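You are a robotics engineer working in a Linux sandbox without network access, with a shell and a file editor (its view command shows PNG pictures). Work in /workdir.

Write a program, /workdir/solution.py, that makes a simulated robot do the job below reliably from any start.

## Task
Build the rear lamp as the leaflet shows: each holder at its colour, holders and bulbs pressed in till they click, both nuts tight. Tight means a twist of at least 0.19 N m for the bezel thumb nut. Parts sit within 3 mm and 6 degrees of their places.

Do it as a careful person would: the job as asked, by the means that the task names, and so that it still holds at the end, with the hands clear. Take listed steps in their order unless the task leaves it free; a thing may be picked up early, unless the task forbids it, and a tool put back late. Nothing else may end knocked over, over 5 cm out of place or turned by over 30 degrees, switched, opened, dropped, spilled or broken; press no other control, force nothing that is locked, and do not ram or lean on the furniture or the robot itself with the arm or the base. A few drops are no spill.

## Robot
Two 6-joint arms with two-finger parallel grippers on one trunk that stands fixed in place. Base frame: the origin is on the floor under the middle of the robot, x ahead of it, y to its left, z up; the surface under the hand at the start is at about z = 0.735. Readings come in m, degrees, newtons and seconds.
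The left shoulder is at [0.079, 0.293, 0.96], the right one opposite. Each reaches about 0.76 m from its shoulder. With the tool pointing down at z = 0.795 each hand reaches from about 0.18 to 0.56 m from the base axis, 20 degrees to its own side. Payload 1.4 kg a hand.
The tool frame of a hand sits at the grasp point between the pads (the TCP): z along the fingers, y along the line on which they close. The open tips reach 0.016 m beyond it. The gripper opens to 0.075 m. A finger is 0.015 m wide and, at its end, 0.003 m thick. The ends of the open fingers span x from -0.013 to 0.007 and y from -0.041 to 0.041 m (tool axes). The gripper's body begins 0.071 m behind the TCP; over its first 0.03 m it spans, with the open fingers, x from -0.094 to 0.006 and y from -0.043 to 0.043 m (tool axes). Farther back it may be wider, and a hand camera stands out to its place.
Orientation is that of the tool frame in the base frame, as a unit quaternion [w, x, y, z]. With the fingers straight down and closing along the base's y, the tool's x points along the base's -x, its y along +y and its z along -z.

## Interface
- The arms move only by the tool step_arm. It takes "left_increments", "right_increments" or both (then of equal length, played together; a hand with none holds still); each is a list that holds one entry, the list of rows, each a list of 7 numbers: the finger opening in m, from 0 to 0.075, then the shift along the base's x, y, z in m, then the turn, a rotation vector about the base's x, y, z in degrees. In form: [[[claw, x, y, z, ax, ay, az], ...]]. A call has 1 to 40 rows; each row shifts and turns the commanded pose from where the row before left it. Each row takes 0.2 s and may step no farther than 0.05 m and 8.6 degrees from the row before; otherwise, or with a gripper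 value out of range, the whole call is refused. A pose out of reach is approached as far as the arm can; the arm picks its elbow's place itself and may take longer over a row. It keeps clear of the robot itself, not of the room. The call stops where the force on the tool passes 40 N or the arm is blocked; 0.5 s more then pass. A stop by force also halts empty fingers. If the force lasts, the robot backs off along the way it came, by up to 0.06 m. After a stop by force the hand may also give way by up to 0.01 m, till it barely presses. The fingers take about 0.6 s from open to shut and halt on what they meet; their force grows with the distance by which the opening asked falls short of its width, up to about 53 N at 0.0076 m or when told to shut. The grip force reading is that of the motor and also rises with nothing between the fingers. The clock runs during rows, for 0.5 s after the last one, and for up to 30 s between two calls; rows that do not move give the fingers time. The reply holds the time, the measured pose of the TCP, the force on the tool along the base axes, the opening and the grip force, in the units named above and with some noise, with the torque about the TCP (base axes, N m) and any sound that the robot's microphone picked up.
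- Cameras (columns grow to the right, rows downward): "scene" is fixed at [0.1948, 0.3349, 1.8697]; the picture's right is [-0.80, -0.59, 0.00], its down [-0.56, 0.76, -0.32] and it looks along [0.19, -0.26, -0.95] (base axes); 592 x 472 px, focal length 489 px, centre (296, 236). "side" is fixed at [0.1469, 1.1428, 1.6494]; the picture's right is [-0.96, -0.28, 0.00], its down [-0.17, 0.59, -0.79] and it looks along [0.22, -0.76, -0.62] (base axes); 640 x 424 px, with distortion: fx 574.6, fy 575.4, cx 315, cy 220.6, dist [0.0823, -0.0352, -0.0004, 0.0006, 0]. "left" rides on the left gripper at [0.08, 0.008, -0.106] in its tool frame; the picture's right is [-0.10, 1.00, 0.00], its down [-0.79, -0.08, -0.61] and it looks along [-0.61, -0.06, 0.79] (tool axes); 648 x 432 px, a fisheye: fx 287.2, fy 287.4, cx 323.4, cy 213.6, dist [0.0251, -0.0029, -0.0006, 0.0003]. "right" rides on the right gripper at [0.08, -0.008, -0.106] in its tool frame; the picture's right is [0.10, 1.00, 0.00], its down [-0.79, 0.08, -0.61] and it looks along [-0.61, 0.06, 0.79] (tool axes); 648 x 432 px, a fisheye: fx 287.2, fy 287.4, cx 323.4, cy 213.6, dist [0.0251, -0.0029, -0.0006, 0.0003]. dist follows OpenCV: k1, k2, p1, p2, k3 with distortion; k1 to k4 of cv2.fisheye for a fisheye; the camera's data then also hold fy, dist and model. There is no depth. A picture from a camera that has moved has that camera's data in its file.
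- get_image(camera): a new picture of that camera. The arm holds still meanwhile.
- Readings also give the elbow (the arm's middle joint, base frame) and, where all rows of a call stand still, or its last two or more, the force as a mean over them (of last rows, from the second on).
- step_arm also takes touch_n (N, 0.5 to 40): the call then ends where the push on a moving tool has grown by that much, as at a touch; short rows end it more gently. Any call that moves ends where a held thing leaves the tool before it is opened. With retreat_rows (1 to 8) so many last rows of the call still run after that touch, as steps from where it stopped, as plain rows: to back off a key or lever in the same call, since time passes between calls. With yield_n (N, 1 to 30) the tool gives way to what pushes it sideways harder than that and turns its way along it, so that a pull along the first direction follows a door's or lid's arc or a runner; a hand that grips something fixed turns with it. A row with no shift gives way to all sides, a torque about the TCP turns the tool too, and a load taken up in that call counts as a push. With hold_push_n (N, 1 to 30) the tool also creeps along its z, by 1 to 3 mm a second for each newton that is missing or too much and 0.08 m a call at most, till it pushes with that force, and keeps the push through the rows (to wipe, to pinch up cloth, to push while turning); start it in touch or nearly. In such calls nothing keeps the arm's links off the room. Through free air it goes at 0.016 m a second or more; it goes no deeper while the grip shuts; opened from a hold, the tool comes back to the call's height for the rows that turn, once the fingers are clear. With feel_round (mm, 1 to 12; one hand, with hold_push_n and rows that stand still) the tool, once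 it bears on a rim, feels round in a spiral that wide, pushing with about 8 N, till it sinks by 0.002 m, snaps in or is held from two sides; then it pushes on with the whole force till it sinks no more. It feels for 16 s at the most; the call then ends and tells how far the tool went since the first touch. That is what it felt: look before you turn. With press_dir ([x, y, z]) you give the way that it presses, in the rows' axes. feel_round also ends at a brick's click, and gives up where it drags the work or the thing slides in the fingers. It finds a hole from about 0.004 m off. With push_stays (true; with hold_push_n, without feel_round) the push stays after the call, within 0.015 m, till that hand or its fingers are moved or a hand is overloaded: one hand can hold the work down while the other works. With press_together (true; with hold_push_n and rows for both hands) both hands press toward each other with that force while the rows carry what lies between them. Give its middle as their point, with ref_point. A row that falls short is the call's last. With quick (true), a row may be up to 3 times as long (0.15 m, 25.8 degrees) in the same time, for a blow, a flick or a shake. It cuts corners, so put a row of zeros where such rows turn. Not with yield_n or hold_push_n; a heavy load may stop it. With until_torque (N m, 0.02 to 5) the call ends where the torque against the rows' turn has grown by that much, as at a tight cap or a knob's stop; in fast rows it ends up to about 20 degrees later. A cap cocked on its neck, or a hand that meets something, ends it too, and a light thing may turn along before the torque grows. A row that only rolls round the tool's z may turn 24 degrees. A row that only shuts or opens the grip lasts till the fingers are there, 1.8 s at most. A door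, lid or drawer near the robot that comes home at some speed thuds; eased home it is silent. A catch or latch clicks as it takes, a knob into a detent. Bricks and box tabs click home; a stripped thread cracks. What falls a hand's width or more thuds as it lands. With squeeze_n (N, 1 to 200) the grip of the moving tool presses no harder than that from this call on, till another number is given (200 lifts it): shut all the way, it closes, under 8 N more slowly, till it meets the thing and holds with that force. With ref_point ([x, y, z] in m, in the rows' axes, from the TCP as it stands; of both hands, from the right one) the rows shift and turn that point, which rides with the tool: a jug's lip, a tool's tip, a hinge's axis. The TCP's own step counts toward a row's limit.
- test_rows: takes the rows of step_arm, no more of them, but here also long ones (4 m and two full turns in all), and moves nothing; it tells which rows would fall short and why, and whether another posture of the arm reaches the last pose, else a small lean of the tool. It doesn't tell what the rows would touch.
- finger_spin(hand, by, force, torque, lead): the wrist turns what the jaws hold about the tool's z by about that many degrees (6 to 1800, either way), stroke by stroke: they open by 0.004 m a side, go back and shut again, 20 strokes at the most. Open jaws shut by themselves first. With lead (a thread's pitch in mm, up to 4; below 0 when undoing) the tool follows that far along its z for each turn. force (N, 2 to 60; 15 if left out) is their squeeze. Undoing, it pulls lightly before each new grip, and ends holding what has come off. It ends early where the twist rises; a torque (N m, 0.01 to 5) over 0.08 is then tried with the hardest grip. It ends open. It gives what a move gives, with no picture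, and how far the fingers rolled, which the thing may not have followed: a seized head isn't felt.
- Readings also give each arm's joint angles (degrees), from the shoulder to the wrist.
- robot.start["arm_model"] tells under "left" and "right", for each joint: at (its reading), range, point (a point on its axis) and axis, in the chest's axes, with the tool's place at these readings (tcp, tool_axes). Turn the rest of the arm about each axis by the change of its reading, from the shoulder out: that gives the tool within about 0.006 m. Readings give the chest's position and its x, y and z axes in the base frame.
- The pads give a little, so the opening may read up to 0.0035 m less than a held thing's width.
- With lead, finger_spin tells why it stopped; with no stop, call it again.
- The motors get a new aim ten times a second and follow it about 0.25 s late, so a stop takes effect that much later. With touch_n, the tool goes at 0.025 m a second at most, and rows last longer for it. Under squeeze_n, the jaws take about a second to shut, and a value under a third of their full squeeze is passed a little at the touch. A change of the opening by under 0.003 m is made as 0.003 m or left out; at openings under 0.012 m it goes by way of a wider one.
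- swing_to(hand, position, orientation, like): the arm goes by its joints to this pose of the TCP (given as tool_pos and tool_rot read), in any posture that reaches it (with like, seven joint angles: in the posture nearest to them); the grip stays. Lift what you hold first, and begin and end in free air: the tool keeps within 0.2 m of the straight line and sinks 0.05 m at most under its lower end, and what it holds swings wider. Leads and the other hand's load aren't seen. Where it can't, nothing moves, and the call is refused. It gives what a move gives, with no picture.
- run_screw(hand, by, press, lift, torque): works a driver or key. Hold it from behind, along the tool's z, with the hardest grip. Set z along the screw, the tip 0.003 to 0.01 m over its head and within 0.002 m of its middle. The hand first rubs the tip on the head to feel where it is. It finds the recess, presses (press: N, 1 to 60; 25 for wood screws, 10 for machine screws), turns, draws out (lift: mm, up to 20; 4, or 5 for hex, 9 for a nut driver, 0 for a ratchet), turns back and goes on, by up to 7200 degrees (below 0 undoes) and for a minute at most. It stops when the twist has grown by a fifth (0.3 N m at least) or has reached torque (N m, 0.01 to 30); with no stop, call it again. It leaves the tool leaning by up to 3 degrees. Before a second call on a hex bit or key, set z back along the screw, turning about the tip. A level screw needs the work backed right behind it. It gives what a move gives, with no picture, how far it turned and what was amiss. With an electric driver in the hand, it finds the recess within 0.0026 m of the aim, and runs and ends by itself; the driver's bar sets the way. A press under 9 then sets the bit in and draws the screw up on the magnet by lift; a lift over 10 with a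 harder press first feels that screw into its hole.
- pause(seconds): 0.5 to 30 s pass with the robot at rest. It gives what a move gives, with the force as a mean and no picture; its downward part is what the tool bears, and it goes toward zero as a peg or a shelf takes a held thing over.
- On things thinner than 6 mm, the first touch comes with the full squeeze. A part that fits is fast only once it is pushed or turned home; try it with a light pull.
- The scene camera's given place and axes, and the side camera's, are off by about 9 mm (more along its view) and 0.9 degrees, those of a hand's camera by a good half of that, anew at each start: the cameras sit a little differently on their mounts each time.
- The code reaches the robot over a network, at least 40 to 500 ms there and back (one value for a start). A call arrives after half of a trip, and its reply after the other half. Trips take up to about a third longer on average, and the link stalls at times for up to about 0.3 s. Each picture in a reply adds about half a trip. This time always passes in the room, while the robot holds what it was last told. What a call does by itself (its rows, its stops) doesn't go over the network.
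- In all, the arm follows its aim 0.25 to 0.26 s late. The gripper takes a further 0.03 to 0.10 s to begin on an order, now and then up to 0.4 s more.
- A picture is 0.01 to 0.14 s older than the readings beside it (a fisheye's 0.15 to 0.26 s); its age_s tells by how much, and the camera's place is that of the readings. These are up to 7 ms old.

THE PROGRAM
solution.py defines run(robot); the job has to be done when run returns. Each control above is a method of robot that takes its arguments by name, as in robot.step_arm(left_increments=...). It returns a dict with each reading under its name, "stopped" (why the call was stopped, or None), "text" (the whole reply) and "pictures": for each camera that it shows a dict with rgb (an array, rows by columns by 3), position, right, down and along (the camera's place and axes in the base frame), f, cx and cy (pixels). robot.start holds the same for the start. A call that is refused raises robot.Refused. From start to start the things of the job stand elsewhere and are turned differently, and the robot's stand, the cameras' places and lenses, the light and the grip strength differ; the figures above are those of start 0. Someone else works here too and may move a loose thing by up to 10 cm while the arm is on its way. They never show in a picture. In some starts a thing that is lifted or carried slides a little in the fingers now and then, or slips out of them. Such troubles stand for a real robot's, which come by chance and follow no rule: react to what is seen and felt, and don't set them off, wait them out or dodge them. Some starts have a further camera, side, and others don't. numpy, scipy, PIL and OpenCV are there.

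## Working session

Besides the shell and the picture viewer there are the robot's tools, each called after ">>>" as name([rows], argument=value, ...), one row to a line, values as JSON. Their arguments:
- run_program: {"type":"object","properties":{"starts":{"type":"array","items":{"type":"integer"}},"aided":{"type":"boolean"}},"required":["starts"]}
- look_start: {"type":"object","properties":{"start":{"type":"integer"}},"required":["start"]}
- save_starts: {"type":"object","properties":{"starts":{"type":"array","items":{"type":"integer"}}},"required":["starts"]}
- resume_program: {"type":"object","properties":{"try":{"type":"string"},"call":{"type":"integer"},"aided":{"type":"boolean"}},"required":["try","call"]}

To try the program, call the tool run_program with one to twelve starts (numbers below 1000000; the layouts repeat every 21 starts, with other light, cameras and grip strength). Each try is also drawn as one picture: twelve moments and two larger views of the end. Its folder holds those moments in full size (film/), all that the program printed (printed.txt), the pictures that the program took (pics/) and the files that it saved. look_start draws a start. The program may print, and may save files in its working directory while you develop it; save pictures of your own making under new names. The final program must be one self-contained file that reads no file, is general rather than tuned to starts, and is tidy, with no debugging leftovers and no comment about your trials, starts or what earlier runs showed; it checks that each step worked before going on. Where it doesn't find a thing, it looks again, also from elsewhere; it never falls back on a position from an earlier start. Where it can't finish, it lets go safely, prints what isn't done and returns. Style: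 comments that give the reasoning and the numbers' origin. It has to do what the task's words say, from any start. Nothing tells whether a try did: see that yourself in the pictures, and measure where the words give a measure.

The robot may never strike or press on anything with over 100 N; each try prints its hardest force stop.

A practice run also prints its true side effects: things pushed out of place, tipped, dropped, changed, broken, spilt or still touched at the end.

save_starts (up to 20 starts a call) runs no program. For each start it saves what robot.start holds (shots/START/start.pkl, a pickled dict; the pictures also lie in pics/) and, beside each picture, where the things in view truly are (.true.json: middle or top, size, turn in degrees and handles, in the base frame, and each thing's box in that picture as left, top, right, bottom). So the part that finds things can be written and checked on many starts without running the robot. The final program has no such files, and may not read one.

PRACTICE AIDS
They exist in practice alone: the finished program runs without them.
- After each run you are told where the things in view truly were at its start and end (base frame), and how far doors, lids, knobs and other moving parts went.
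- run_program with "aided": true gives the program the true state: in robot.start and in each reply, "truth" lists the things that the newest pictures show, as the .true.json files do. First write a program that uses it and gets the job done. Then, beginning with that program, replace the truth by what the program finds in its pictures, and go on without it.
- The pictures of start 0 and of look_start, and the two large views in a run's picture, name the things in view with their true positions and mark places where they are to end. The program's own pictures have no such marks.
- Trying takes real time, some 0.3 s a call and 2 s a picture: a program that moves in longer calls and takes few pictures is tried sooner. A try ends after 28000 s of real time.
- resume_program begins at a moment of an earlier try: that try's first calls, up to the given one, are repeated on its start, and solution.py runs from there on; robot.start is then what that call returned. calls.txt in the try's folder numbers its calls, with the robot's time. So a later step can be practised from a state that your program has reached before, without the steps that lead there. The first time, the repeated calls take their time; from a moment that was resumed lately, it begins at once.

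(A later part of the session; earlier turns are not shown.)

```bash
cd /workdir && cat src/p1_arm.py src/p2_view.py src/p3_shape.py
```

```text
import cv2
import numpy as np
import scipy.sparse
import scipy.sparse.csgraph
import scipy.sparse.linalg
from scipy import ndimage
from scipy.spatial.distance import cdist
from scipy.spatial.transform import Rotation

MM = 0.001
DEG = np.pi / 180
EX, EY, EZ = np.eye(3)
TABLE = 0.735                       # height of the work top (task sheet)
HANDS = ("left", "right")
SIDE = {"left": 1.0, "right": -1.0}


class Trouble(Exception):
    """A step did not work; the caller looks again and retries, or gives up."""


# ----------------------------------------------------------------------------------------------
# Geometry
# ----------------------------------------------------------------------------------------------

def unit(v):
    v = np.asarray(v, float)
    return v / (np.linalg.norm(v, axis=-1, keepdims=True) + 1e-12)


def turn(axis, angle):
    """Rotation matrices about the x (0), y (1) or z (2) axis, for an array of angles."""
    angle = np.asarray(angle, float)
    R = np.zeros(angle.shape + (3, 3))
    i, j = (axis + 1) % 3, (axis + 2) % 3
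    R[..., axis, axis] = 1
    R[..., i, i] = R[..., j, j] = np.cos(angle)
    R[..., j, i] = np.sin(angle)
    R[..., i, j] = -np.sin(angle)
    return R


def expm(v):
    return Rotation.from_rotvec(v).as_matrix()


def logm(R):
    return Rotation.from_matrix(R).as_rotvec()


def swing(a, b):
    """The shortest rotation that takes direction a to direction b."""
    axis = np.cross(a, b)
    if np.linalg.norm(axis) < 1e-9:
        axis = np.cross(a, EX if abs(a[0]) < 0.9 else EY)
    return expm(unit(axis) * angle_between(a, b))


def angle_between(a, b):
    return np.arctan2(np.linalg.norm(np.cross(a, b), axis=-1), np.sum(np.multiply(a, b), -1))


def wrap(angle):
    return (angle + np.pi) % (2 * np.pi) - np.pi


class Pose:
    """A rigid frame, or an array of them: origin p and axes as the columns of R."""

    def __init__(self, p=(0, 0, 0), R=np.eye(3)):
        self.p, self.R = np.array(p, float), np.array(R, float)

    def __matmul__(self, other):
        return Pose(self.p + (self.R @ other.p[..., None])[..., 0], self.R @ other.R)

    def __getitem__(self, index):
        return Pose(self.p[index], self.R[index])

    def inv(self):
        Rt = np.swapaxes(self.R, -1, -2)
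        return Pose(-(Rt @ self.p[..., None])[..., 0], Rt)

    def out(self, points):
        """Points of this frame, in the outer frame."""
        points = np.asarray(points, float) @ np.swapaxes(self.R, -1, -2)
        return points + (self.p if self.p.ndim == 1 else self.p[:, None])

    def into(self, points):
        return (np.asarray(points, float) - self.p) @ self.R

    def shifted(self, shift):
        return Pose(self.p + shift, self.R)

    def nudged(self, step):
        """Shifted by step[:3] and turned about its origin by step[3:], in outer axes."""
        return Pose(self.p + step[:3], expm(step[3:]) @ self.R)

    def minus(self, other):
        return np.r_[self.p - other.p, logm(self.R @ other.R.T)]

    @property
    def axis(self):
        return self.R[..., 2]

    @property
    def yaw(self):
        return np.arctan2(self.R[..., 1, 0], self.R[..., 0, 0])


def flat(x, y, z, yaw=0.0):
    return Pose([x, y, z], turn(2, yaw))


def grid(*axes):
    """Every combination of the given values, one to a row."""
    return np.stack(np.meshgrid(*axes, indexing="ij"), -1).reshape(-1, len(axes))


def span(half, step):
    n = int(round(half / step))
    return np.arange(-n, n + 1) * step


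# ----------------------------------------------------------------------------------------------
# Arm: link lengths and ranges are those of robot.start["arm_model"], turned back to a square
# posture. Both arms use the same signs here: yaw, three pitches, side swing, roll.
# ----------------------------------------------------------------------------------------------

SHOULDER_OUT, UPPER, FORE, FORE_SET, WRIST, HAND, CRANK = 0.02, 0.264, 0.245, 0.06, 0.074, 0.1663, 0.044
FORE_LENGTH, FORE_BEND = np.hypot(FORE, FORE_SET), np.arctan2(FORE_SET, FORE)
JOINT_LOW = np.array([-148, -88, 22, -88, -88, -118]) * DEG    # elbow: stay 8 degrees off straight
JOINT_HIGH = np.array([148, 118, 175, 88, 88, 118]) * DEG
DOWN = np.diag([-1.0, 1.0, -1.0])


def lean(heading, tilt):
    """Tool axes with a level closing line. The camera faces `heading`; a positive tilt swings
    the fingers that way and the camera down."""
    return turn(2, heading) @ turn(1, -np.asarray(tilt, float)) @ DOWN


class Arm:
    """Kinematics of one arm, and the map between what its motors read and where it truly is."""

    # Unknowns of the calibration: six joint zeros, shift and tilt of the shoulder, and the sag
    # of joints 2 to 5 (rad per N m of gravity torque).
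    ERROR_MEAN = np.r_[0, 0.5, np.zeros(8), -1.0, 0.05, 0.04, 0.25, 0.27] * DEG
    ERROR_SD = np.r_[np.array([1, 1, 1, 3, 3, 2]) * DEG, [8 * MM] * 3, [0.7 * DEG] * 2,
                     np.array([0.04, 0.04, 0.2, 0.15]) * DEG]
    PLAY = np.array([0, 0, 0, 0.12, 0.12, 0]) * DEG     # gear play, taken up by the hand's weight

    def __init__(self, hand):
        self.hand = hand
        self.base = np.array([0.06, 0.3 * SIDE[hand], 0.96])
        self.error = self.ERROR_MEAN.copy()
        self.table_tint = np.zeros(2)           # the table's colour to this arm's camera

    def chain(self, q):
        """Tool pose, and a point and the direction of each joint axis."""
        q = np.asarray(q, float)
        R1 = turn(2, q[..., 0])
        R2 = R1 @ turn(1, q[..., 1])
        R3 = R2 @ turn(1, q[..., 2] - np.pi / 2)
        R4 = R3 @ turn(1, q[..., 3] - np.pi / 2)
        R5 = R4 @ turn(0, q[..., 4])
        R = R5 @ turn(2, q[..., 5]) @ DOWN
        shoulder = self.base + R1[..., 0] * SHOULDER_OUT
        elbow = shoulder + R2[..., 2] * UPPER
        wrist = elbow + R3[..., 0] * FORE + R3[..., 2] * FORE_SET
        cross = wrist - R4[..., 2] * WRIST
        tcp = cross + R[..., 0] * CRANK + R[..., 2] * HAND
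        points = np.stack([self.base + 0 * tcp, shoulder, elbow, wrist, cross, cross], -2)
        axes = np.stack([R1[..., 2], R1[..., 1], R1[..., 1], R1[..., 1], R4[..., 0], R5[..., 2]], -2)
        return Pose(tcp, R), points, axes

    def forward(self, q):
        return self.chain(q)[0]

    def inverse(self, pose):
        """Joint angles for a tool pose. The last two axes cross in the arm's upright plane,
        which gives the first joint; the rest is a plane two-link problem."""
        w = pose.p - pose.R[..., 0] * CRANK - pose.R[..., 2] * HAND - self.base
        yaw = np.arctan2(w[..., 1], w[..., 0])
        M = turn(2, -yaw) @ pose.R @ DOWN
        pitch = np.arctan2(M[..., 0, 2], M[..., 2, 2])
        r = np.hypot(w[..., 0], w[..., 1]) - SHOULDER_OUT + WRIST * np.sin(pitch)
        z = w[..., 2] + WRIST * np.cos(pitch)
        bend = np.arccos(np.clip((r * r + z * z - UPPER ** 2 - FORE_LENGTH ** 2) / (2 * UPPER * FORE_LENGTH), -1, 1))
        lift = np.arctan2(r, z) - np.arctan2(FORE_LENGTH * np.sin(bend), UPPER + FORE_LENGTH * np.cos(bend))
        elbow = bend + FORE_BEND
        return np.stack([yaw, lift, elbow, pitch + np.pi - lift - elbow,
                         -np.arcsin(np.clip(M[..., 1, 2], -1, 1)), np.arctan2(M[..., 1, 0], M[..., 1, 1])], -1)

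    def gravity(self, q):
        """Rough gravity torques (N m); only their shape matters, the calibration scales them."""
        tool, points, axes = self.chain(q)
        middles = [(points[..., j, :] + points[..., j + 1, :]) / 2 for j in (1, 2, 3)]
        middles += [points[..., 4, :] + tool.axis * 0.02, points[..., 4, :] + tool.axis * 0.09 + tool.R[..., 0] * 0.01]
        torque = np.zeros(np.shape(q))
        for link, (middle, kg) in enumerate(zip(middles, (1.2, 0.9, 0.45, 0.4, 0.55)), 1):
            moment = np.cross(middle[..., None, :] - points, -9.81 * kg * EZ)
            torque[..., :link + 1] += np.sum(moment * axes, -1)[..., :link + 1]
        return torque

    def bend(self, q, error):
        torque = self.gravity(q)
        return error[:6] + np.r_[0, error[11:15], 0] * torque + self.PLAY * np.tanh(torque / 0.05)

    def stand(self, error):
        R = expm(np.r_[error[9:11], 0])
        return Pose(self.base + error[6:9] - R @ self.base, R)

    def true_pose(self, q, error=None):
        """Where the tool is when the motors read q."""
        error = self.error if error is None else error
        return self.stand(error) @ self.forward(q + self.bend(q, error))

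    def joints_for(self, pose):
        """The motor readings at which the tool truly is at this pose."""
        q = self.inverse(self.stand(self.error).inv() @ pose)
        return q - self.bend(q - self.error[:6], self.error)

    def room(self, pose):
        """Angle left to the nearest joint limit at this pose; negative when out of reach."""
        q = self.joints_for(pose)
        straight = q[..., 2] + self.error[2] < JOINT_LOW[2]
        return np.where(straight, -1.0, np.minimum(q - JOINT_LOW, JOINT_HIGH - q).min(-1))

    def bearing(self, point):
        return np.arctan2(point[..., 1] - self.base[1], point[..., 0] - self.base[0])

    def distance(self, point):
        return np.linalg.norm((point - self.base)[..., :2], axis=-1)


# ----------------------------------------------------------------------------------------------
# Hand-camera pictures
# ----------------------------------------------------------------------------------------------

# Corners of a finger in the tool frame, y counted from its pad, measured from hand-camera
# pictures at several openings: tip inside, tip outside, knee, shoulder, heel of the tip, and a
# point far up the sloping back edge.
FINGER = np.array([[6.02, 0, 15.3], [6.66, 2.63, 15.5], [6.67, 7.49, -11.8], [6.65, 24.77, -53.2],
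                   [-6.74, -0.26, 13.7], [-54.55, 2.43, -41.2]]) * MM
FINGER_EDGES = ((0, 1, 2), (1, 2, 8), (2, 3, 12), (0, 4, 3), (4, 5, 16))     # from, to, samples
# The camera's place on the tool as the robot reckons it (from its own readings).
RECKONED_MOUNT = {"left": Pose([0.07946, 0.00917, -0.10595], expm([-0.4970, -0.5474, 1.6011])),
                  "right": Pose([0.07939, -0.00734, -0.10680], expm([-0.5340, -0.4838, 1.4151]))}


GAMMA = 2.2


def sample(image, uv, how=cv2.INTER_LINEAR):
    """Image values at an array of pixel positions."""
    shape, n = uv.shape[:-1], uv[..., 0].size
    rows = -(-max(n, 1) // 1024)                  # cv2.remap takes only so many rows and columns
    where = np.zeros((rows * 1024, 2), np.float32)
    where[:n] = uv.reshape(-1, 2)
    values = cv2.remap(image, where.reshape(rows, 1024, 2), None, how, borderMode=cv2.BORDER_REPLICATE)
    return values.reshape(rows * 1024, -1)[:n].reshape(shape + image.shape[2:])


def tint(rgb):
    """Colour without brightness: the logarithms of red and of blue against green."""
    log = np.log(rgb + 0.02)
    return np.stack([log[..., 0] - log[..., 1], log[..., 2] - log[..., 1]], -1)


class View:
    """One fisheye picture with the poses of its camera and of the tool that carries it."""

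    def __init__(self, picture, arm, mount, opening):
        self.arm, self.mount, self.opening = arm, mount, opening
        self.rgb = picture["rgb"]
        self.focal = np.array([picture["f"], picture.get("fy", picture["f"])])
        self.centre = np.array([picture["cx"], picture["cy"]])
        self.dist = np.array(picture["dist"], float)
        u, _, vt = np.linalg.svd(np.array([picture["right"], picture["down"], picture["along"]], float).T)
        self.q = arm.inverse(Pose(picture["position"], u @ vt) @ RECKONED_MOUNT[arm.hand].inv())
        self.cache = {}
        self.put(self.reckoned())

    def reckoned(self, change=0.0):
        """The tool's pose by the arm's error model."""
        return self.arm.true_pose(self.q, self.arm.error + change)

    def put(self, tool):
        self.tool, self.camera = tool, tool @ self.mount

    def pixel(self, local):
        """Pixels of points given in the camera's own frame (OpenCV's fisheye model)."""
        r = np.hypot(local[..., 0], local[..., 1]) + 1e-12
        angle = np.arctan2(r, local[..., 2])
        bent = angle * (1 + angle ** 2 * np.polyval(self.dist[::-1], angle ** 2))
        return local[..., :2] * (bent / r)[..., None] * self.focal + self.centre

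    def project(self, points):
        return self.pixel(self.camera.into(points))

    def ray(self, uv):
        d = (uv - self.centre) / self.focal
        angle = bent = np.linalg.norm(d, axis=-1) + 1e-12
        for _ in range(5):
            angle = bent / (1 + angle ** 2 * np.polyval(self.dist[::-1], angle ** 2))
        return np.concatenate([d * (np.sin(angle) / bent)[..., None], np.cos(angle)[..., None]], -1) @ self.camera.R.T

    def on_level(self, uv, z):
        d = self.ray(uv)
        return self.camera.p + d * ((z - self.camera.p[2]) / np.minimum(d[..., 2], -1e-3))[..., None]

    def in_picture(self, points, border=6):
        uv = self.project(points)
        size = np.array(self.rgb.shape[1::-1])
        disc = np.linalg.norm(uv - self.centre, axis=-1) < 0.485 * size[0] - border      # the lens's round image
        return disc & np.all((uv > border) & (uv < size - 1 - border), -1)

    def behind_hand(self, points, margin=1.5 * MM):
        """Whether the sight line passes the gripper's front face or a finger's inner face."""
        eye = self.mount.p
        d = self.tool.into(points) - eye
        half = self.opening / 2
        with np.errstate(divide="ignore", invalid="ignore"):
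            t = (FINGER[1, 0] - eye[0]) / d[..., 0]
            y, z = np.abs(eye[1] + t * d[..., 1]) - half, eye[2] + t * d[..., 2]
            thick = np.interp(-z, [-FINGER[1, 2], -FINGER[2, 2], -FINGER[3, 2], 0.062], [*FINGER[1:4, 1], 0.029])
            finger = (y > -margin) & (y < thick + margin) & (z < FINGER[1, 2] + margin)
            body = (z < -0.057 + margin) & (y + half < np.maximum(0.05, half + 0.032))
            hidden = (t > 0) & (t < 1) & (finger | body)
            t = (np.sign(d[..., 1]) * max(half - margin / 2, 0) - eye[1]) / d[..., 1]
            x, z = eye[0] + t * d[..., 0], eye[2] + t * d[..., 2]
            back = np.interp(-z, [-FINGER[4, 2], 0.08], [FINGER[4, 0], -0.088])
            hidden |= (t > 0) & (t < 1) & (x < FINGER[1, 0]) & (x > back - margin) & (z < FINGER[1, 2] + margin)
        return hidden

    def sees(self, points, margin=1.5 * MM):
        return self.in_picture(points) & ~self.behind_hand(points, margin)

    def open_pixels(self):
        """Mask of the pixels that show the room, not the hand or the lens's rim."""
        if "open" not in self.cache:
            rows, cols = self.rgb.shape[:2]
            far = self.camera.p + 0.3 * self.ray(grid(np.arange(0, rows, 2) + 0.5, np.arange(0, cols, 2) + 0.5)[:, ::-1])
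            self.cache["open"] = np.kron(self.sees(far).reshape(rows // 2, -1), np.ones((2, 2))).astype(np.uint8)
        return self.cache["open"]

    @property
    def colours(self):
< truncated lines 349-418 >
...[:5 if opening > 0.035 else 3]:      # nearly shut, the back edges are hidden
        points.append(np.linspace(FINGER[a], FINGER[b], n + 2)[1:-1] + EY * opening / 2)
        tangents.append(np.tile(FINGER[b] - FINGER[a], (n, 1)))
    points, tangents, mirror = np.concatenate(points), np.concatenate(tangents), [1, -1, 1]
    return np.r_[points, points * mirror], np.r_[tangents, tangents * mirror]


def edge_weight(offset, contrast, reach):
    """Faint edges and edges far from the model count less; a clear one is good to 0.4 px."""
    return np.clip(contrast / 0.05, 0, 1) ** 2 / (1 + (offset / (0.25 * reach)) ** 2) ** 2 / 0.4 ** 2


def pose_jacobian(view, points, uv, normal, origin):
    """How edge points move along their normals (pixels) as their body shifts and turns."""
    J = np.stack([np.sum((view.project(points + 1e-6 * e) - uv) * normal, -1) / 1e-6 for e in np.eye(3)], -1)
    return np.c_[J, np.cross(points - origin, J)]


def calibrate_mount(views):
    """The camera's true place on the tool, from the fingers' outline at several openings.
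    The task sheet puts it about 5 mm and half a degree off the reckoned one."""
    reckoned = RECKONED_MOUNT[views[0].arm.hand]
    shifts = grid(span(0.018, 0.001), span(0.018, 0.001), span(0.024, 0.002)) @ reckoned.R.T
    support = np.zeros(len(shifts))
    for view in views:
        view.mount = reckoned
        view.put(Pose())
        points, tangents = (a[::2] for a in finger_outline(view.opening))
        support += view.edge_support(view.project(points - shifts[:, None]), view.across(points, tangents)[1]).mean(1)
    hand = Pose(-shifts[support.argmax()])             # moving the hand is the same as moving the camera back
    centre = Pose(reckoned.p)
    prior = np.r_[[6 * MM] * 3, [0.4 * DEG] * 3] ** -2.0
    for reach in (4, 4, 3, 2, 2, 2):
        H, b, found = np.diag(prior), -prior * (hand @ centre).minus(centre), []
        for view in views:
            points, tangents = finger_outline(view.opening)
            points = hand.out(points)
            uv, normal = view.across(points, tangents)
            offset, contrast = view.find_edges(uv, normal, reach)
            J, w = pose_jacobian(view, points, uv, normal, hand.out(centre.p)), edge_weight(offset, contrast, reach)
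            H, b = H + J.T @ (J * w[:, None]), b + J.T @ (w * offset)
            found.append((np.abs(offset) < 0.7) & (contrast > 0.03))
        hand = (hand @ centre).nudged(np.linalg.solve(H, b)) @ centre.inv()
    return hand.inv() @ reckoned, np.concatenate(found).mean()


# ----------------------------------------------------------------------------------------------
# Shapes: solids give distances (for clearance and for hidden edges), edges are what is fitted
# to the pictures. They are written in millimetres.
# ----------------------------------------------------------------------------------------------

class Box:
    def __init__(self, xs, ys, zs, R=np.eye(3)):
        limits = np.array([xs, ys, zs], float) * MM
        self.centre, self.half, self.R = limits.mean(1), np.ptp(limits, axis=1) / 2, R

    def distance(self, points):
        d = np.abs(points @ self.R - self.centre) - self.half
        return np.linalg.norm(np.maximum(d, 0), axis=-1) + np.minimum(d.max(-1), 0)

    def met_by(self, eye, rays):
        ends = (self.centre - eye @ self.R + np.array([[[-1]], [[1]]]) * (self.half + MM)) / (rays @ self.R + 1e-12)
        return np.maximum(ends.min(0).max(-1), 0) < ends.max(0).min(-1)


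class Rod:
    """An upright cylinder."""

    def __init__(self, radius, zs, x=0, y=0):
        self.centre, self.radius, self.half = np.array([x, y, np.mean(zs)]) * MM, radius * MM, np.ptp(zs) / 2 * MM

    def distance(self, points):
        d = points - self.centre
        r, z = np.hypot(d[..., 0], d[..., 1]) - self.radius, np.abs(d[..., 2]) - self.half
        return np.hypot(np.maximum(r, 0), np.maximum(z, 0)) + np.minimum(np.maximum(r, z), 0)


class Turned:
    """A solid of revolution about z, from the (radius, height) corners of its section."""
    CELL, RIM = 0.2 * MM, 60 * MM

    def __init__(self, section):
        self.section = np.array(section, float) * MM
        self.low = self.section[:, 1].min() - self.RIM
        inside = np.zeros((int(np.ptp(self.section[:, 1]) / self.CELL + 2 * self.RIM / self.CELL),
                           int((self.section[:, 0].max() + self.RIM) / self.CELL)), np.uint8)
        cv2.fillPoly(inside, [np.round((self.section - [0, self.low]) / self.CELL).astype(np.int32)], 1)
        self.table = (cv2.distanceTransform(1 - inside, cv2.DIST_L2, cv2.DIST_MASK_PRECISE)
                      - np.maximum(cv2.distanceTransform(inside, cv2.DIST_L2, cv2.DIST_MASK_PRECISE) - 1, 0)) * self.CELL

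    def distance(self, points):
        col = np.minimum(np.hypot(points[..., 0], points[..., 1]) / self.CELL + 0.5, self.table.shape[1] - 1)
        row = np.clip((points[..., 2] - self.low) / self.CELL + 0.5, 0, self.table.shape[0] - 1)
        return self.table[row.astype(int), col.astype(int)]


class Line:
    def __init__(self, a, b, step=4):
        a, b = np.array(a, float), np.array(b, float)
        n = max(2, int(np.linalg.norm(b - a) / step))
        self.points = (a + (np.arange(n)[:, None] + 0.5) / n * (b - a)) * MM
        self.tangents = np.tile(unit(b - a), (n, 1))

    def seen_from(self, eye):
        return self.points, self.tangents


class Circle(Line):
    def __init__(self, radius, z, x=0, y=0):
        R = turn(2, np.linspace(0, 2 * np.pi, int(np.clip(2.5 * radius, 12, 40)), endpoint=False))
        self.points, self.tangents = (R[..., 0] * radius + [x, y, z]) * MM, R[..., 1]


class Wall:
    """The two outlines of a cylinder or cone between two (radius, height) pairs."""

    def __init__(self, a, b, x=0, y=0):
        self.a, self.b, self.centre = np.array(a, float) * MM, np.array(b, float) * MM, np.array([x, y, 0]) * MM
        n = max(3, int(np.linalg.norm(self.b - self.a) / (2 * MM)))
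        self.along = (np.arange(n)[:, None] + 1) / (n + 1)

    def seen_from(self, eye):
        eye = eye - self.centre
        (r, z), (dr, dz) = self.a, self.b - self.a
        graze = (r + dr / dz * (eye[2] - z)) / (np.hypot(eye[0], eye[1]) + 1e-9)
        if abs(graze) > 0.95:                             # seen end-on, it has no outline
            return np.zeros((0, 3)), np.zeros((0, 3))
        points, tangents = [], []
        for side in (1, -1):
            out = turn(2, np.arctan2(eye[1], eye[0]) + side * np.arccos(graze))[:, 0]
            step = out * dr + EZ * dz
            points.append(self.centre + out * r + EZ * z + self.along * step)
            tangents.append(np.tile(side * unit(step), (len(self.along), 1)))
        return np.concatenate(points), np.concatenate(tangents)


class Ball:
    """The outline of a sphere on the z axis, above a given height."""

    def __init__(self, radius, z, above):
        self.radius, self.centre, self.above = radius * MM, EZ * z * MM, above * MM

    def seen_from(self, eye):
        toward, near = unit(eye - self.centre), self.radius / np.linalg.norm(eye - self.centre)
        R = swing(EZ, toward) @ turn(2, np.linspace(0, 2 * np.pi, 36, endpoint=False))
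        points = self.centre + self.radius * (toward * near + R[..., 0] * np.sqrt(1 - near ** 2))
        keep = points[:, 2] > self.above
        return points[keep], R[keep, :, 1]


class Bevel:
    """A chamfered top edge: its upper crease shows from outside, its lower one from across the top."""

    def __init__(self, a, b, z, size):
        self.corner, self.out = np.r_[a, z] * MM, np.cross(unit(np.r_[np.subtract(b, a), 0]), EZ)
        self.near = Line(np.r_[a, z] - size * self.out, np.r_[b, z] - size * self.out, 6)
        self.far = Line(np.r_[a, z - size], np.r_[b, z - size], 6)

    def seen_from(self, eye):
        return (self.near if (eye - self.corner) @ self.out > 0 else self.far).seen_from(eye)


def corners(xs, ys):
    return [(xs[0], ys[0]), (xs[1], ys[0]), (xs[1], ys[1]), (xs[0], ys[1])]


def sides(points):
    return zip(points, points[1:] + points[:1])


def outline(points, z, step=4):
    return [Line([*a, z], [*b, z], step) for a, b in sides(points)]


class Shape:
    def __init__(self, solids, edges, holes=(), grey=False):
        self.solids, self.edges, self.holes, self.grey = solids, edges, holes, grey
        points = np.concatenate([edge.seen_from(np.array([0.3, 0, 0]))[0] for edge in edges])
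        self.middle = (points.min(0) + points.max(0)) / 2
        self.radius = np.linalg.norm(points - self.middle, axis=1).max() + 3 * MM

    def distance(self, points):
        d = np.min([solid.distance(points) for solid in self.solids], 0)
        return np.max([d] + [-hole.distance(points) for hole in self.holes], 0)

    def seen_from(self, eye):
        """Points and tangents of all edges, hidden or not, and the edge that each belongs to."""
        parts = [edge.seen_from(eye) for edge in self.edges]
        return (np.concatenate([p for p, _ in parts]), np.concatenate([t for _, t in parts]),
                np.repeat(np.arange(len(parts)), [len(p) for p, _ in parts]))


class Body:
    """A shape at a pose. `expect` states what is known of the pose before looking."""
    SIGHT_STEPS = np.r_[np.arange(1, 24), np.arange(24, 90, 3)] * MM

    def __init__(self, shape, pose):
        self.shape, self.pose = shape, pose
        self.expect([10 * MM] * 3, [10 * DEG] * 3)

    def expect(self, shift_sd, turn_sd, axes=np.eye(3)):
        both = np.kron(np.eye(2), axes)
        self.guess, self.stiffness = self.pose, both * np.r_[shift_sd, turn_sd] ** -2.0 @ both.T
        return self

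    def expect_level(self, shift_sd, yaw_sd):
        return self.expect([shift_sd, shift_sd, 0.02 * MM], [0.01 * DEG, 0.01 * DEG, yaw_sd])

    @property
    def middle(self):
        return self.pose.out(self.shape.middle)

    def distance(self, points):
        return self.shape.distance(self.pose.into(points))

    def hides(self, points, eye):
        """Whether the sight lines from the points to the eye pass through this body."""
        toward, gap = unit(eye - points), self.middle - points
        nearest = np.clip(np.sum(gap * toward, -1), 0, self.SIGHT_STEPS[-1])[:, None]
        hidden = np.linalg.norm(gap - nearest * toward, axis=-1) < self.shape.radius
        if hidden.any():
            path = points[hidden, None] + self.SIGHT_STEPS[:, None] * toward[hidden, None]
            hidden[hidden] = self.distance(path).min(1) < -0.25 * MM
        return hidden

    def visible_edges(self, view, others=()):
        """Edge points and tangents (own frame) and edge numbers that show in the view."""
        eye = view.camera.p
        local, tangents, number = self.shape.seen_from(self.pose.into(eye))
        points = self.pose.out(local)
        keep = view.sees(points) & (np.linalg.norm(points - eye, axis=1) < FARTHEST)
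        for body in [self, *(other for other in others if other is not self)]:
            if keep.any():
                keep[keep] = ~body.hides(points[keep], eye)
        return local[keep], tangents[keep], number[keep]


FARTHEST = 0.45                 # beyond this a pixel is over 1.5 mm wide, and edges run together
VIEW_SD = np.r_[[1 * MM] * 3, [0.2 * DEG] * 3]        # what the arm's error model leaves unexplained
EDGE_BIAS = 0.3                 # pixels by which blur shifts a whole edge toward its dark side


def edge_sightings(views, bodies, others=()):
    """A function that measures the bodies' edges in the views, for `adjust`."""
    shown = [(view, body, body.visible_edges(view, [*bodies, *others])) for view in views for body in bodies]

    def measure(reach):
        for view, body, (local, tangents, number) in shown:
            if len(local) >= 4:
                points = body.pose.out(local)
                uv, normal = view.across(points, tangents @ body.pose.R.T)
                offset, contrast = view.find_edges(uv, normal, reach)
                yield view, body, points, uv, normal, offset, edge_weight(offset, contrast, reach), number
    return measure


def adjust(views, bodies, measure, reaches, view_sd=VIEW_SD, arms=()):
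    """Least-squares fit of the bodies' poses to what is measured in the views. Each view may
    leave the pose that its arm's model gives by view_sd, and the errors of `arms` are fitted too."""
    slot = {id(x): slice(6 * i, 6 * i + 6) for i, x in enumerate([*views, *bodies])}
    n, k = 6 * len(slot), len(Arm.ERROR_SD)
    slot.update({id(arm): slice(n + k * i, n + k * i + k) for i, arm in enumerate(arms)})
    n += k * len(arms)
    for reach in reaches:
        H, b = np.zeros((n, n)), np.zeros(n)
        priors = [(body, body.stiffness, body.guess.minus(body.pose)) for body in bodies]
        for x, stiffness, off in priors + [(arm, np.diag(Arm.ERROR_SD ** -2.0), Arm.ERROR_MEAN - arm.error) for arm in arms]:
            H[slot[id(x)], slot[id(x)]], b[slot[id(x)]] = stiffness, stiffness @ off
        for view in views:
            A, model = np.zeros((6, n)), view.reckoned()
            A[:, slot[id(view)]] = np.eye(6)
            if view.arm in arms:
                A[:, slot[id(view.arm)]] = np.transpose([model.minus(view.reckoned(d)) for d in 1e-6 * np.eye(k)]) / 1e-6
            A, off = A / view_sd[:, None], model.minus(view.tool) / view_sd
            trust = 1 / (1 + off @ off / 40)
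            H, b = H + trust * A.T @ A, b + trust * A.T @ off
        for view, body, points, uv, normal, offset, weight, number in measure(reach):
            J = pose_jacobian(view, points, uv, normal, body.pose.p)
            J = np.c_[J, -J[:, :3], -np.cross(points - view.tool.p, J[:, :3]), offset]
            sums = (number == np.unique(number)[:, None]) * weight           # each edge's bias is left open
            shared = sums @ J
            M = J.T @ (J * weight[:, None]) - shared.T @ (shared / (sums.sum(1) + EDGE_BIAS ** -2)[:, None])
            where = np.r_[slot[id(body)], slot[id(view)]]
            H[np.ix_(where, where)] += M[:12, :12]
            b[where] += M[:12, 12]
        change = np.linalg.solve(H, b)
        for view in views:
            view.put(view.tool.nudged(change[slot[id(view)]]))
        for body in bodies:
            body.pose = body.pose.nudged(change[slot[id(body)]])
        for arm in arms:
            arm.error = arm.error + change[slot[id(arm)]]


def fit(views, bodies, others=(), reaches=(4, 3, 2), **options):
    for reach in reaches:
        adjust(views, bodies, edge_sightings(views, bodies, others), (reach, reach), **options)


def agreement(views, body, others=()):
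    """Share of the body's visible edge points that have an edge within a pixel, and their number."""
    found = [weight * 0.4 ** 2 * (1 + (offset / 0.625) ** 2) ** 2 * (np.abs(offset) < 1)
             for *_, offset, weight, _ in edge_sightings(views, [body], others)(2.5)]
    return (np.concatenate(found).mean(), sum(map(len, found))) if found else (0.0, 0)
```

```bash
cd /workdir && sed -n 108,190p src/p2_view.py; echo ------; cat src/p4_parts.py
```

```text
            far = self.camera.p + 0.3 * self.ray(grid(np.arange(0, rows, 2) + 0.5, np.arange(0, cols, 2) + 0.5)[:, ::-1])
            self.cache["open"] = np.kron(self.sees(far).reshape(rows // 2, -1), np.ones((2, 2))).astype(np.uint8)
        return self.cache["open"]

    @property
    def colours(self):
        """Each pixel's tint and (logarithm of) brightness against the table's, which takes out
        the camera's colour cast and exposure."""
        if "colours" not in self.cache:
            tints, light = tint(self.smooth) - np.float32(self.arm.table_tint), np.log(self.smooth.max(-1) + 0.02)
            table = (np.linalg.norm(tints, axis=-1) < 0.06) & (self.open_pixels() > 0)
            self.cache["colours"] = np.dstack([tints, light - np.median(light[table] if table.sum() > 500 else light)])
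        return self.cache["colours"]

    @property
    def smooth(self):
        if "smooth" not in self.cache:
            self.cache["smooth"] = cv2.GaussianBlur(self.rgb.astype(np.float32) / 255, (0, 0), 0.7)
        return self.cache["smooth"]

    @property
    def linear(self):
        """The picture in units of light, where blur does not shift an edge."""
        if "linear" not in self.cache:
            self.cache["linear"] = cv2.GaussianBlur((self.rgb.astype(np.float32) / 255) ** GAMMA, (0, 0), 0.7)
        return self.cache["linear"]

    def across(self, points, tangents):
        """Pixels of edge points, and the unit normals of those edges in the picture."""
        uv = self.project(points)
        t = unit(self.project(points + 1e-4 * unit(tangents)) - uv)
        return uv, np.stack([t[:, 1], -t[:, 0]], -1)

    def find_edges(self, uv, normal, reach):
        """Offset (pixels, along the normal) and contrast of the best edge near each point."""
        s = span(reach + 1.5, 0.5)
        side = np.stack([-normal[:, 1], normal[:, 0]], -1)[:, None]
        line = uv[:, None] + s[:, None] * normal[:, None]
        colour = sample(self.linear, np.stack([line - 1.2 * side, line, line + 1.2 * side]), cv2.INTER_CUBIC).mean(0)
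        slope = np.linalg.norm(colour[:, 4:] - colour[:, :-4], axis=-1) / 2
        contrast = slope / (0.1 + GAMMA * colour[:, 2:-2].max(-1))         # the same in sun and shade
        s = s[2:-2]
        peak = (slope[:, 1:-1] >= slope[:, :-2]) & (slope[:, 1:-1] > slope[:, 2:])
        merit = peak * np.sqrt(contrast[:, 1:-1]) * np.exp(-0.5 * (s[1:-1] / (0.6 * reach)) ** 2)
        k, rows = merit.argmax(1) + 1, np.arange(len(uv))
        a, b, c = slope[rows, k - 1], slope[rows, k], slope[rows, k + 1]
        offset = s[k] + np.clip(0.25 * (a - c) / np.minimum(a - 2 * b + c, -1e-9), -0.5, 0.5)
        return offset, contrast[rows, k] * (merit.max(1) > 0)

    def edge_maps(self):
        """For 8 edge directions, how clearly each pixel lies near such an edge (0 to 1)."""
        if "edges" not in self.cache:
            image = cv2.GaussianBlur(self.smooth, (0, 0), 0.8)
            scale = 8 * (0.15 + image.max(-1, keepdims=True))
            gx, gy = cv2.Sobel(image, -1, 1, 0) / scale, cv2.Sobel(image, -1, 0, 1) / scale
            xx, xy, yy = (cv2.GaussianBlur((a * b).sum(-1), (0, 0), 0.8) for a, b in ((gx, gx), (gx, gy), (gy, gy)))
            maps = []
            for angle in np.arange(8) * np.pi / 8:
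                along = (xx - yy) * np.float32(np.cos(2 * angle)) + 2 * xy * np.float32(np.sin(2 * angle))
                clear = np.maximum(along, 0) ** 2 / ((xx + yy + 1e-9) * (xx + yy + 0.03 ** 2))
                maps.append(cv2.GaussianBlur(clear, (0, 0), 0.7))
            self.cache["edges"] = (np.stack(maps) * 255).astype(np.uint8)
        return self.cache["edges"]

    def edge_support(self, uv, normal):
        maps = self.edge_maps()
        way = np.round(np.arctan2(normal[..., 1], normal[..., 0]) * 8 / np.pi).astype(int) % 8
        col = np.clip(uv[..., 0] + 0.5, 0, maps.shape[2] - 1).astype(int)
        row = np.clip(uv[..., 1] + 0.5, 0, maps.shape[1] - 1).astype(int)
        return maps[way, row, col] / np.float32(255)


def finger_outline(opening):
    """Points and tangents of both fingers' outline in the tool frame."""
    points, tangents = [], []
    for a, b, n in FINGER_EDGES[:5 if opening > 0.035 else 3]:      # nearly shut, the back edges are hidden
        points.append(np.linspace(FINGER[a], FINGER[b], n + 2)[1:-1] + EY * opening / 2)
        tangents.append(np.tile(FINGER[b] - FINGER[a], (n, 1)))
    points, tangents, mirror = np.concatenate(points), np.concatenate(tangents), [1, -1, 1]
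    return np.r_[points, points * mirror], np.r_[tangents, tangents * mirror]


def edge_weight(offset, contrast, reach):
------
# ----------------------------------------------------------------------------------------------
# The lamp's parts and the furniture of the job. All sizes were measured from hand-camera
# pictures; each frame has its origin on the underside, in the middle.
# ----------------------------------------------------------------------------------------------

SOCKETS = {"orange": -102, "red": -34, "blue": 34, "white": 102}      # along the housing
STUDS = (-162, 162)
DECK, POST_TOP, STUD_TOP = 20, 49, 77
BOARD_TOP = 9
RAILS = ((-52, 20), (0, 23))                                          # across the rack, and top
RACK_HOLES = (-114, -38, 38, 114)

HOUSING = Shape(
    [Box((-180, 180), (-48, 48), (0, DECK - 0.5))]
    + [Rod(r, (DECK - 1, top), x) for x in STUDS for r, top in ((9, POST_TOP), (3, STUD_TOP))],
    [Bevel(a, b, DECK, 1) for a, b in sides(corners((-180, 180), (-48, 48)))]
    + [Circle(r, DECK, x) for x in SOCKETS.values() for r in (16.9, 9.5)]
    + [line for x in SOCKETS.values() for line in outline(corners((x - 26, x + 26), (-45, -33)), DECK)]
    + [Wall((r, low), (r, top), x) for x in STUDS for r, low, top in ((9, DECK, POST_TOP), (2.9, POST_TOP, STUD_TOP))]
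    + [Circle(9, DECK, x) for x in STUDS],
    holes=[Rod(9, (8, 30), x) for x in SOCKETS.values()], grey=True)

BOARD = Shape([Box((-149, 149), (-87.5, 87.5), (0, BOARD_TOP))],
              outline(corners((-149, 149), (-87.5, 87.5)), BOARD_TOP, 6))

RACK = Shape(
    [Box((-149.5, 149.5), (-79.5, 79.5), (0, BOARD_TOP))]
    + [Box((-140, 140), (y - 13.75, y + 13.75), (0, top)) for y, top in RAILS]
    + [Rod(2, (0, 17), x, 46) for x in (-38, 38)],
    outline(corners((-149.5, 149.5), (-79.5, 79.5)), BOARD_TOP, 6)
    + [line for y, top in RAILS for line in outline(corners((-140, 140), (y - 13.75, y + 13.75)), top, 8)]
    + [Circle(8.9, top, x, y) for x in RACK_HOLES for y, top in RAILS],
    holes=[Rod(8.9, (BOARD_TOP, 40), x, y) for x in RACK_HOLES for y, _ in RAILS])

BEZEL = Shape(
    [Box((-132, 132), (-33, 33), (0, 5)), Box((-176, 176), (-14, 14), (0, 5))],
    outline(corners((-132, 132), (-33, 33)), 5, 5)
    + [Line([side * a, b, 5], [side * c, d, 5]) for side in (-1, 1)
       for a, b, c, d in ((134, -14, 176, -14), (176, -14, 176, 14), (176, 14, 134, 14))]
    + [Circle(26.4, 5, x) for x in SOCKETS.values()] + [Circle(3.75, 5, x) for x in STUDS],
    holes=[Rod(26.4, (-9, 14), x) for x in SOCKETS.values()] + [Rod(3.75, (-9, 14), x) for x in STUDS], grey=True)

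BEZEL_LIES = 24                                                       # on its rest, over the table
REST = Shape([Box((-111, 111), (-32, 32), (0, 6))] + [Box((x - 6, x + 6), (-32, 32), (0, BEZEL_LIES)) for x in (-68, 68)],
             outline(corners((-111, 111), (-32, 32)), 6))

LEANING = turn(0, -29 * DEG)                                          # the leaflet, an A3 sheet on an easel
LEAFLET = Shape([Box((-210, 210), (0, 6), (0, 297), LEANING), Box((-210, 210), (0, 150), (0, 3))],
                [Line([-210, 0, 2], [210, 0, 2], 5)] + [Line([x, 0, 2], LEANING @ [x, 0, 297], 6) for x in (-210, 210)], grey=True)

HOLDER = Shape(
    [Turned([(0, 0), (7.85, 0), (7.85, 10.2), (11.35, 10.2), (11.35, 30), (8.6, 30), (8.6, 15), (0, 15)])],
    [Circle(7.55, 0.3), Wall((7.85, 0), (7.85, 10.2)), Circle(11.35, 10.2), Wall((11.35, 10.2), (11.35, 30)),
     Circle(11.35, 30), Circle(8.6, 30)])

GLOBE = [(12.15 * np.cos(a), 34.8 + 12.15 * np.sin(a)) for a in np.linspace(-22, 90, 9) * DEG]
BULB = Shape(
    [Turned([(0, 1.7), (7.45, 1.7), (7.45, 18), *GLOBE])],
    [Circle(7.45, 1.7), Wall((7.45, 1.7), (7.45, 18)), Circle(7.45, 18), Wall((7.4, 20), GLOBE[0]), Ball(12.15, 34.8, GLOBE[0][1])])

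CUP = Shape(
    [Turned([(12, 0), (25.2, 0), (25.2, 26), (22.9, 26), (19, 13), (12, 6)])],
    [Circle(25.2, 0.3), Wall((25.2, 0), (25.2, 26)), Circle(25.2, 25.7), Circle(22.9, 26), Circle(12, 6)])

LENS = Shape(
    [Turned([(0, 0), (28.9, 0), (28.9, 8.6), (25.7, 8.6), (25, 37.3), (0, 37.3)])],
    [Circle(28.9, 0), Circle(28.9, 8.6), Wall((28.9, 0), (28.9, 8.6)), Wall((25.7, 8.6), (25.05, 36.2)), Circle(24.45, 37.2)])

NUT = Shape(
    [Turned([(2.8, 0), (7, 0), (7, 6), (12, 6), (12, 17), (2.8, 17)])],
    [Circle(7, 0), Wall((7, 0), (7, 6)), Circle(12, 6), Wall((12, 6), (12, 17)), Circle(12, 17), Circle(2.8, 17)])


def directions(step):
    """Frames whose z axes cover the sphere, about `step` apart."""
    tilts = np.linspace(0, np.pi, int(round(np.pi / step)) + 1)
    pairs = np.concatenate([grid([t], np.linspace(0, 2 * np.pi, max(1, int(2 * np.pi * np.sin(t) / step)), endpoint=False))
                            for t in tilts])
    return turn(2, pairs[:, 1]) @ turn(1, pairs[:, 0])


class Kind:
    """A kind of round part, and how it is held: by its axis at height `grip`, which lies
    `depth` beyond the TCP. `seat` is its underside's height in the finished lamp."""

    def __init__(self, name, shape, grip, depth, squeeze, seat):
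        self.name, self.shape, self.squeeze = name, shape, squeeze
        self.grip, self.depth, self.seat = grip * MM, depth * MM, seat * MM
        section = shape.solids[0].section
        self.width = 2 * (0.05 - shape.distance(np.array([0.05, 0, self.grip])))
        self.length = np.ptp(section[:, 1])
        self.middle = EZ * (section[:, 1].min() + self.length / 2)
        rings = [ring for a, b in sides(list(section)) for ring in np.linspace(a, b, int(np.linalg.norm(b - a) / (7 * MM)) + 2)[:-1]]
        self.skin = np.concatenate([turn(2, np.arange(12) * np.pi / 6)[..., 0] * r + EZ * z for r, z in rings if r > 0])
        cells = grid(*[span(0.03, self.width / 7)] * 3) + self.middle
        radius = np.interp(cells[:, 2], *np.transpose([(z, 0.05 - shape.distance(np.array([0.05, 0, z])))
                                                       for z in np.linspace(*self.middle[2] + np.array([-0.42, 0.42]) * self.length, 20)]), 0, 0)
        self.core = self.thinned(cells[np.hypot(cells[:, 0], cells[:, 1]) < 0.85 * radius], 32)
        self.outlines = np.array([self.outline(tilt) for tilt in np.linspace(0, np.pi, 37)])

    @staticmethod
    def thinned(rows, n):
        return rows[np.linspace(0, len(rows) - 1, n).astype(int)]

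    def outline(self, tilt):
        """The edges that show from this angle off the axis, at a usual distance."""
        eye = self.middle + 0.2 * turn(1, tilt)[:, 2]
        points, tangents, _ = self.shape.seen_from(eye)
        return self.thinned(np.c_[points, tangents][~Body(self.shape, Pose()).hides(points, eye)], 56)


KINDS = {kind.name: kind for kind in (
    Kind("holder", HOLDER, grip=22, depth=10, squeeze=200, seat=10),
    Kind("cup", CUP, grip=18, depth=8, squeeze=25, seat=20),
    Kind("bulb", BULB, grip=34.8, depth=8, squeeze=30, seat=24.5),
    Kind("lens", LENS, grip=26, depth=8, squeeze=25, seat=40),
    Kind("nut", NUT, grip=11.5, depth=10, squeeze=30, seat=54))}

# What there is, in the order in which it is looked for: big things first, as they hide small ones.
STOCK = {("lens", "amber"): 1, ("lens", "red"): 2, ("lens", "clear"): 1, ("cup", "grey"): 4,
         **{("holder", colour): 1 for colour in SOCKETS}, ("nut", "brass"): 2, ("bulb", "amber"): 1, ("bulb", "clear"): 3}


class Part(Body):
    def __init__(self, sort, pose):
        self.sort, self.kind = sort, KINDS[sort[0]]
        super().__init__(self.kind.shape, pose)

    def __str__(self):
        return " ".join(self.sort[::-1])
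```

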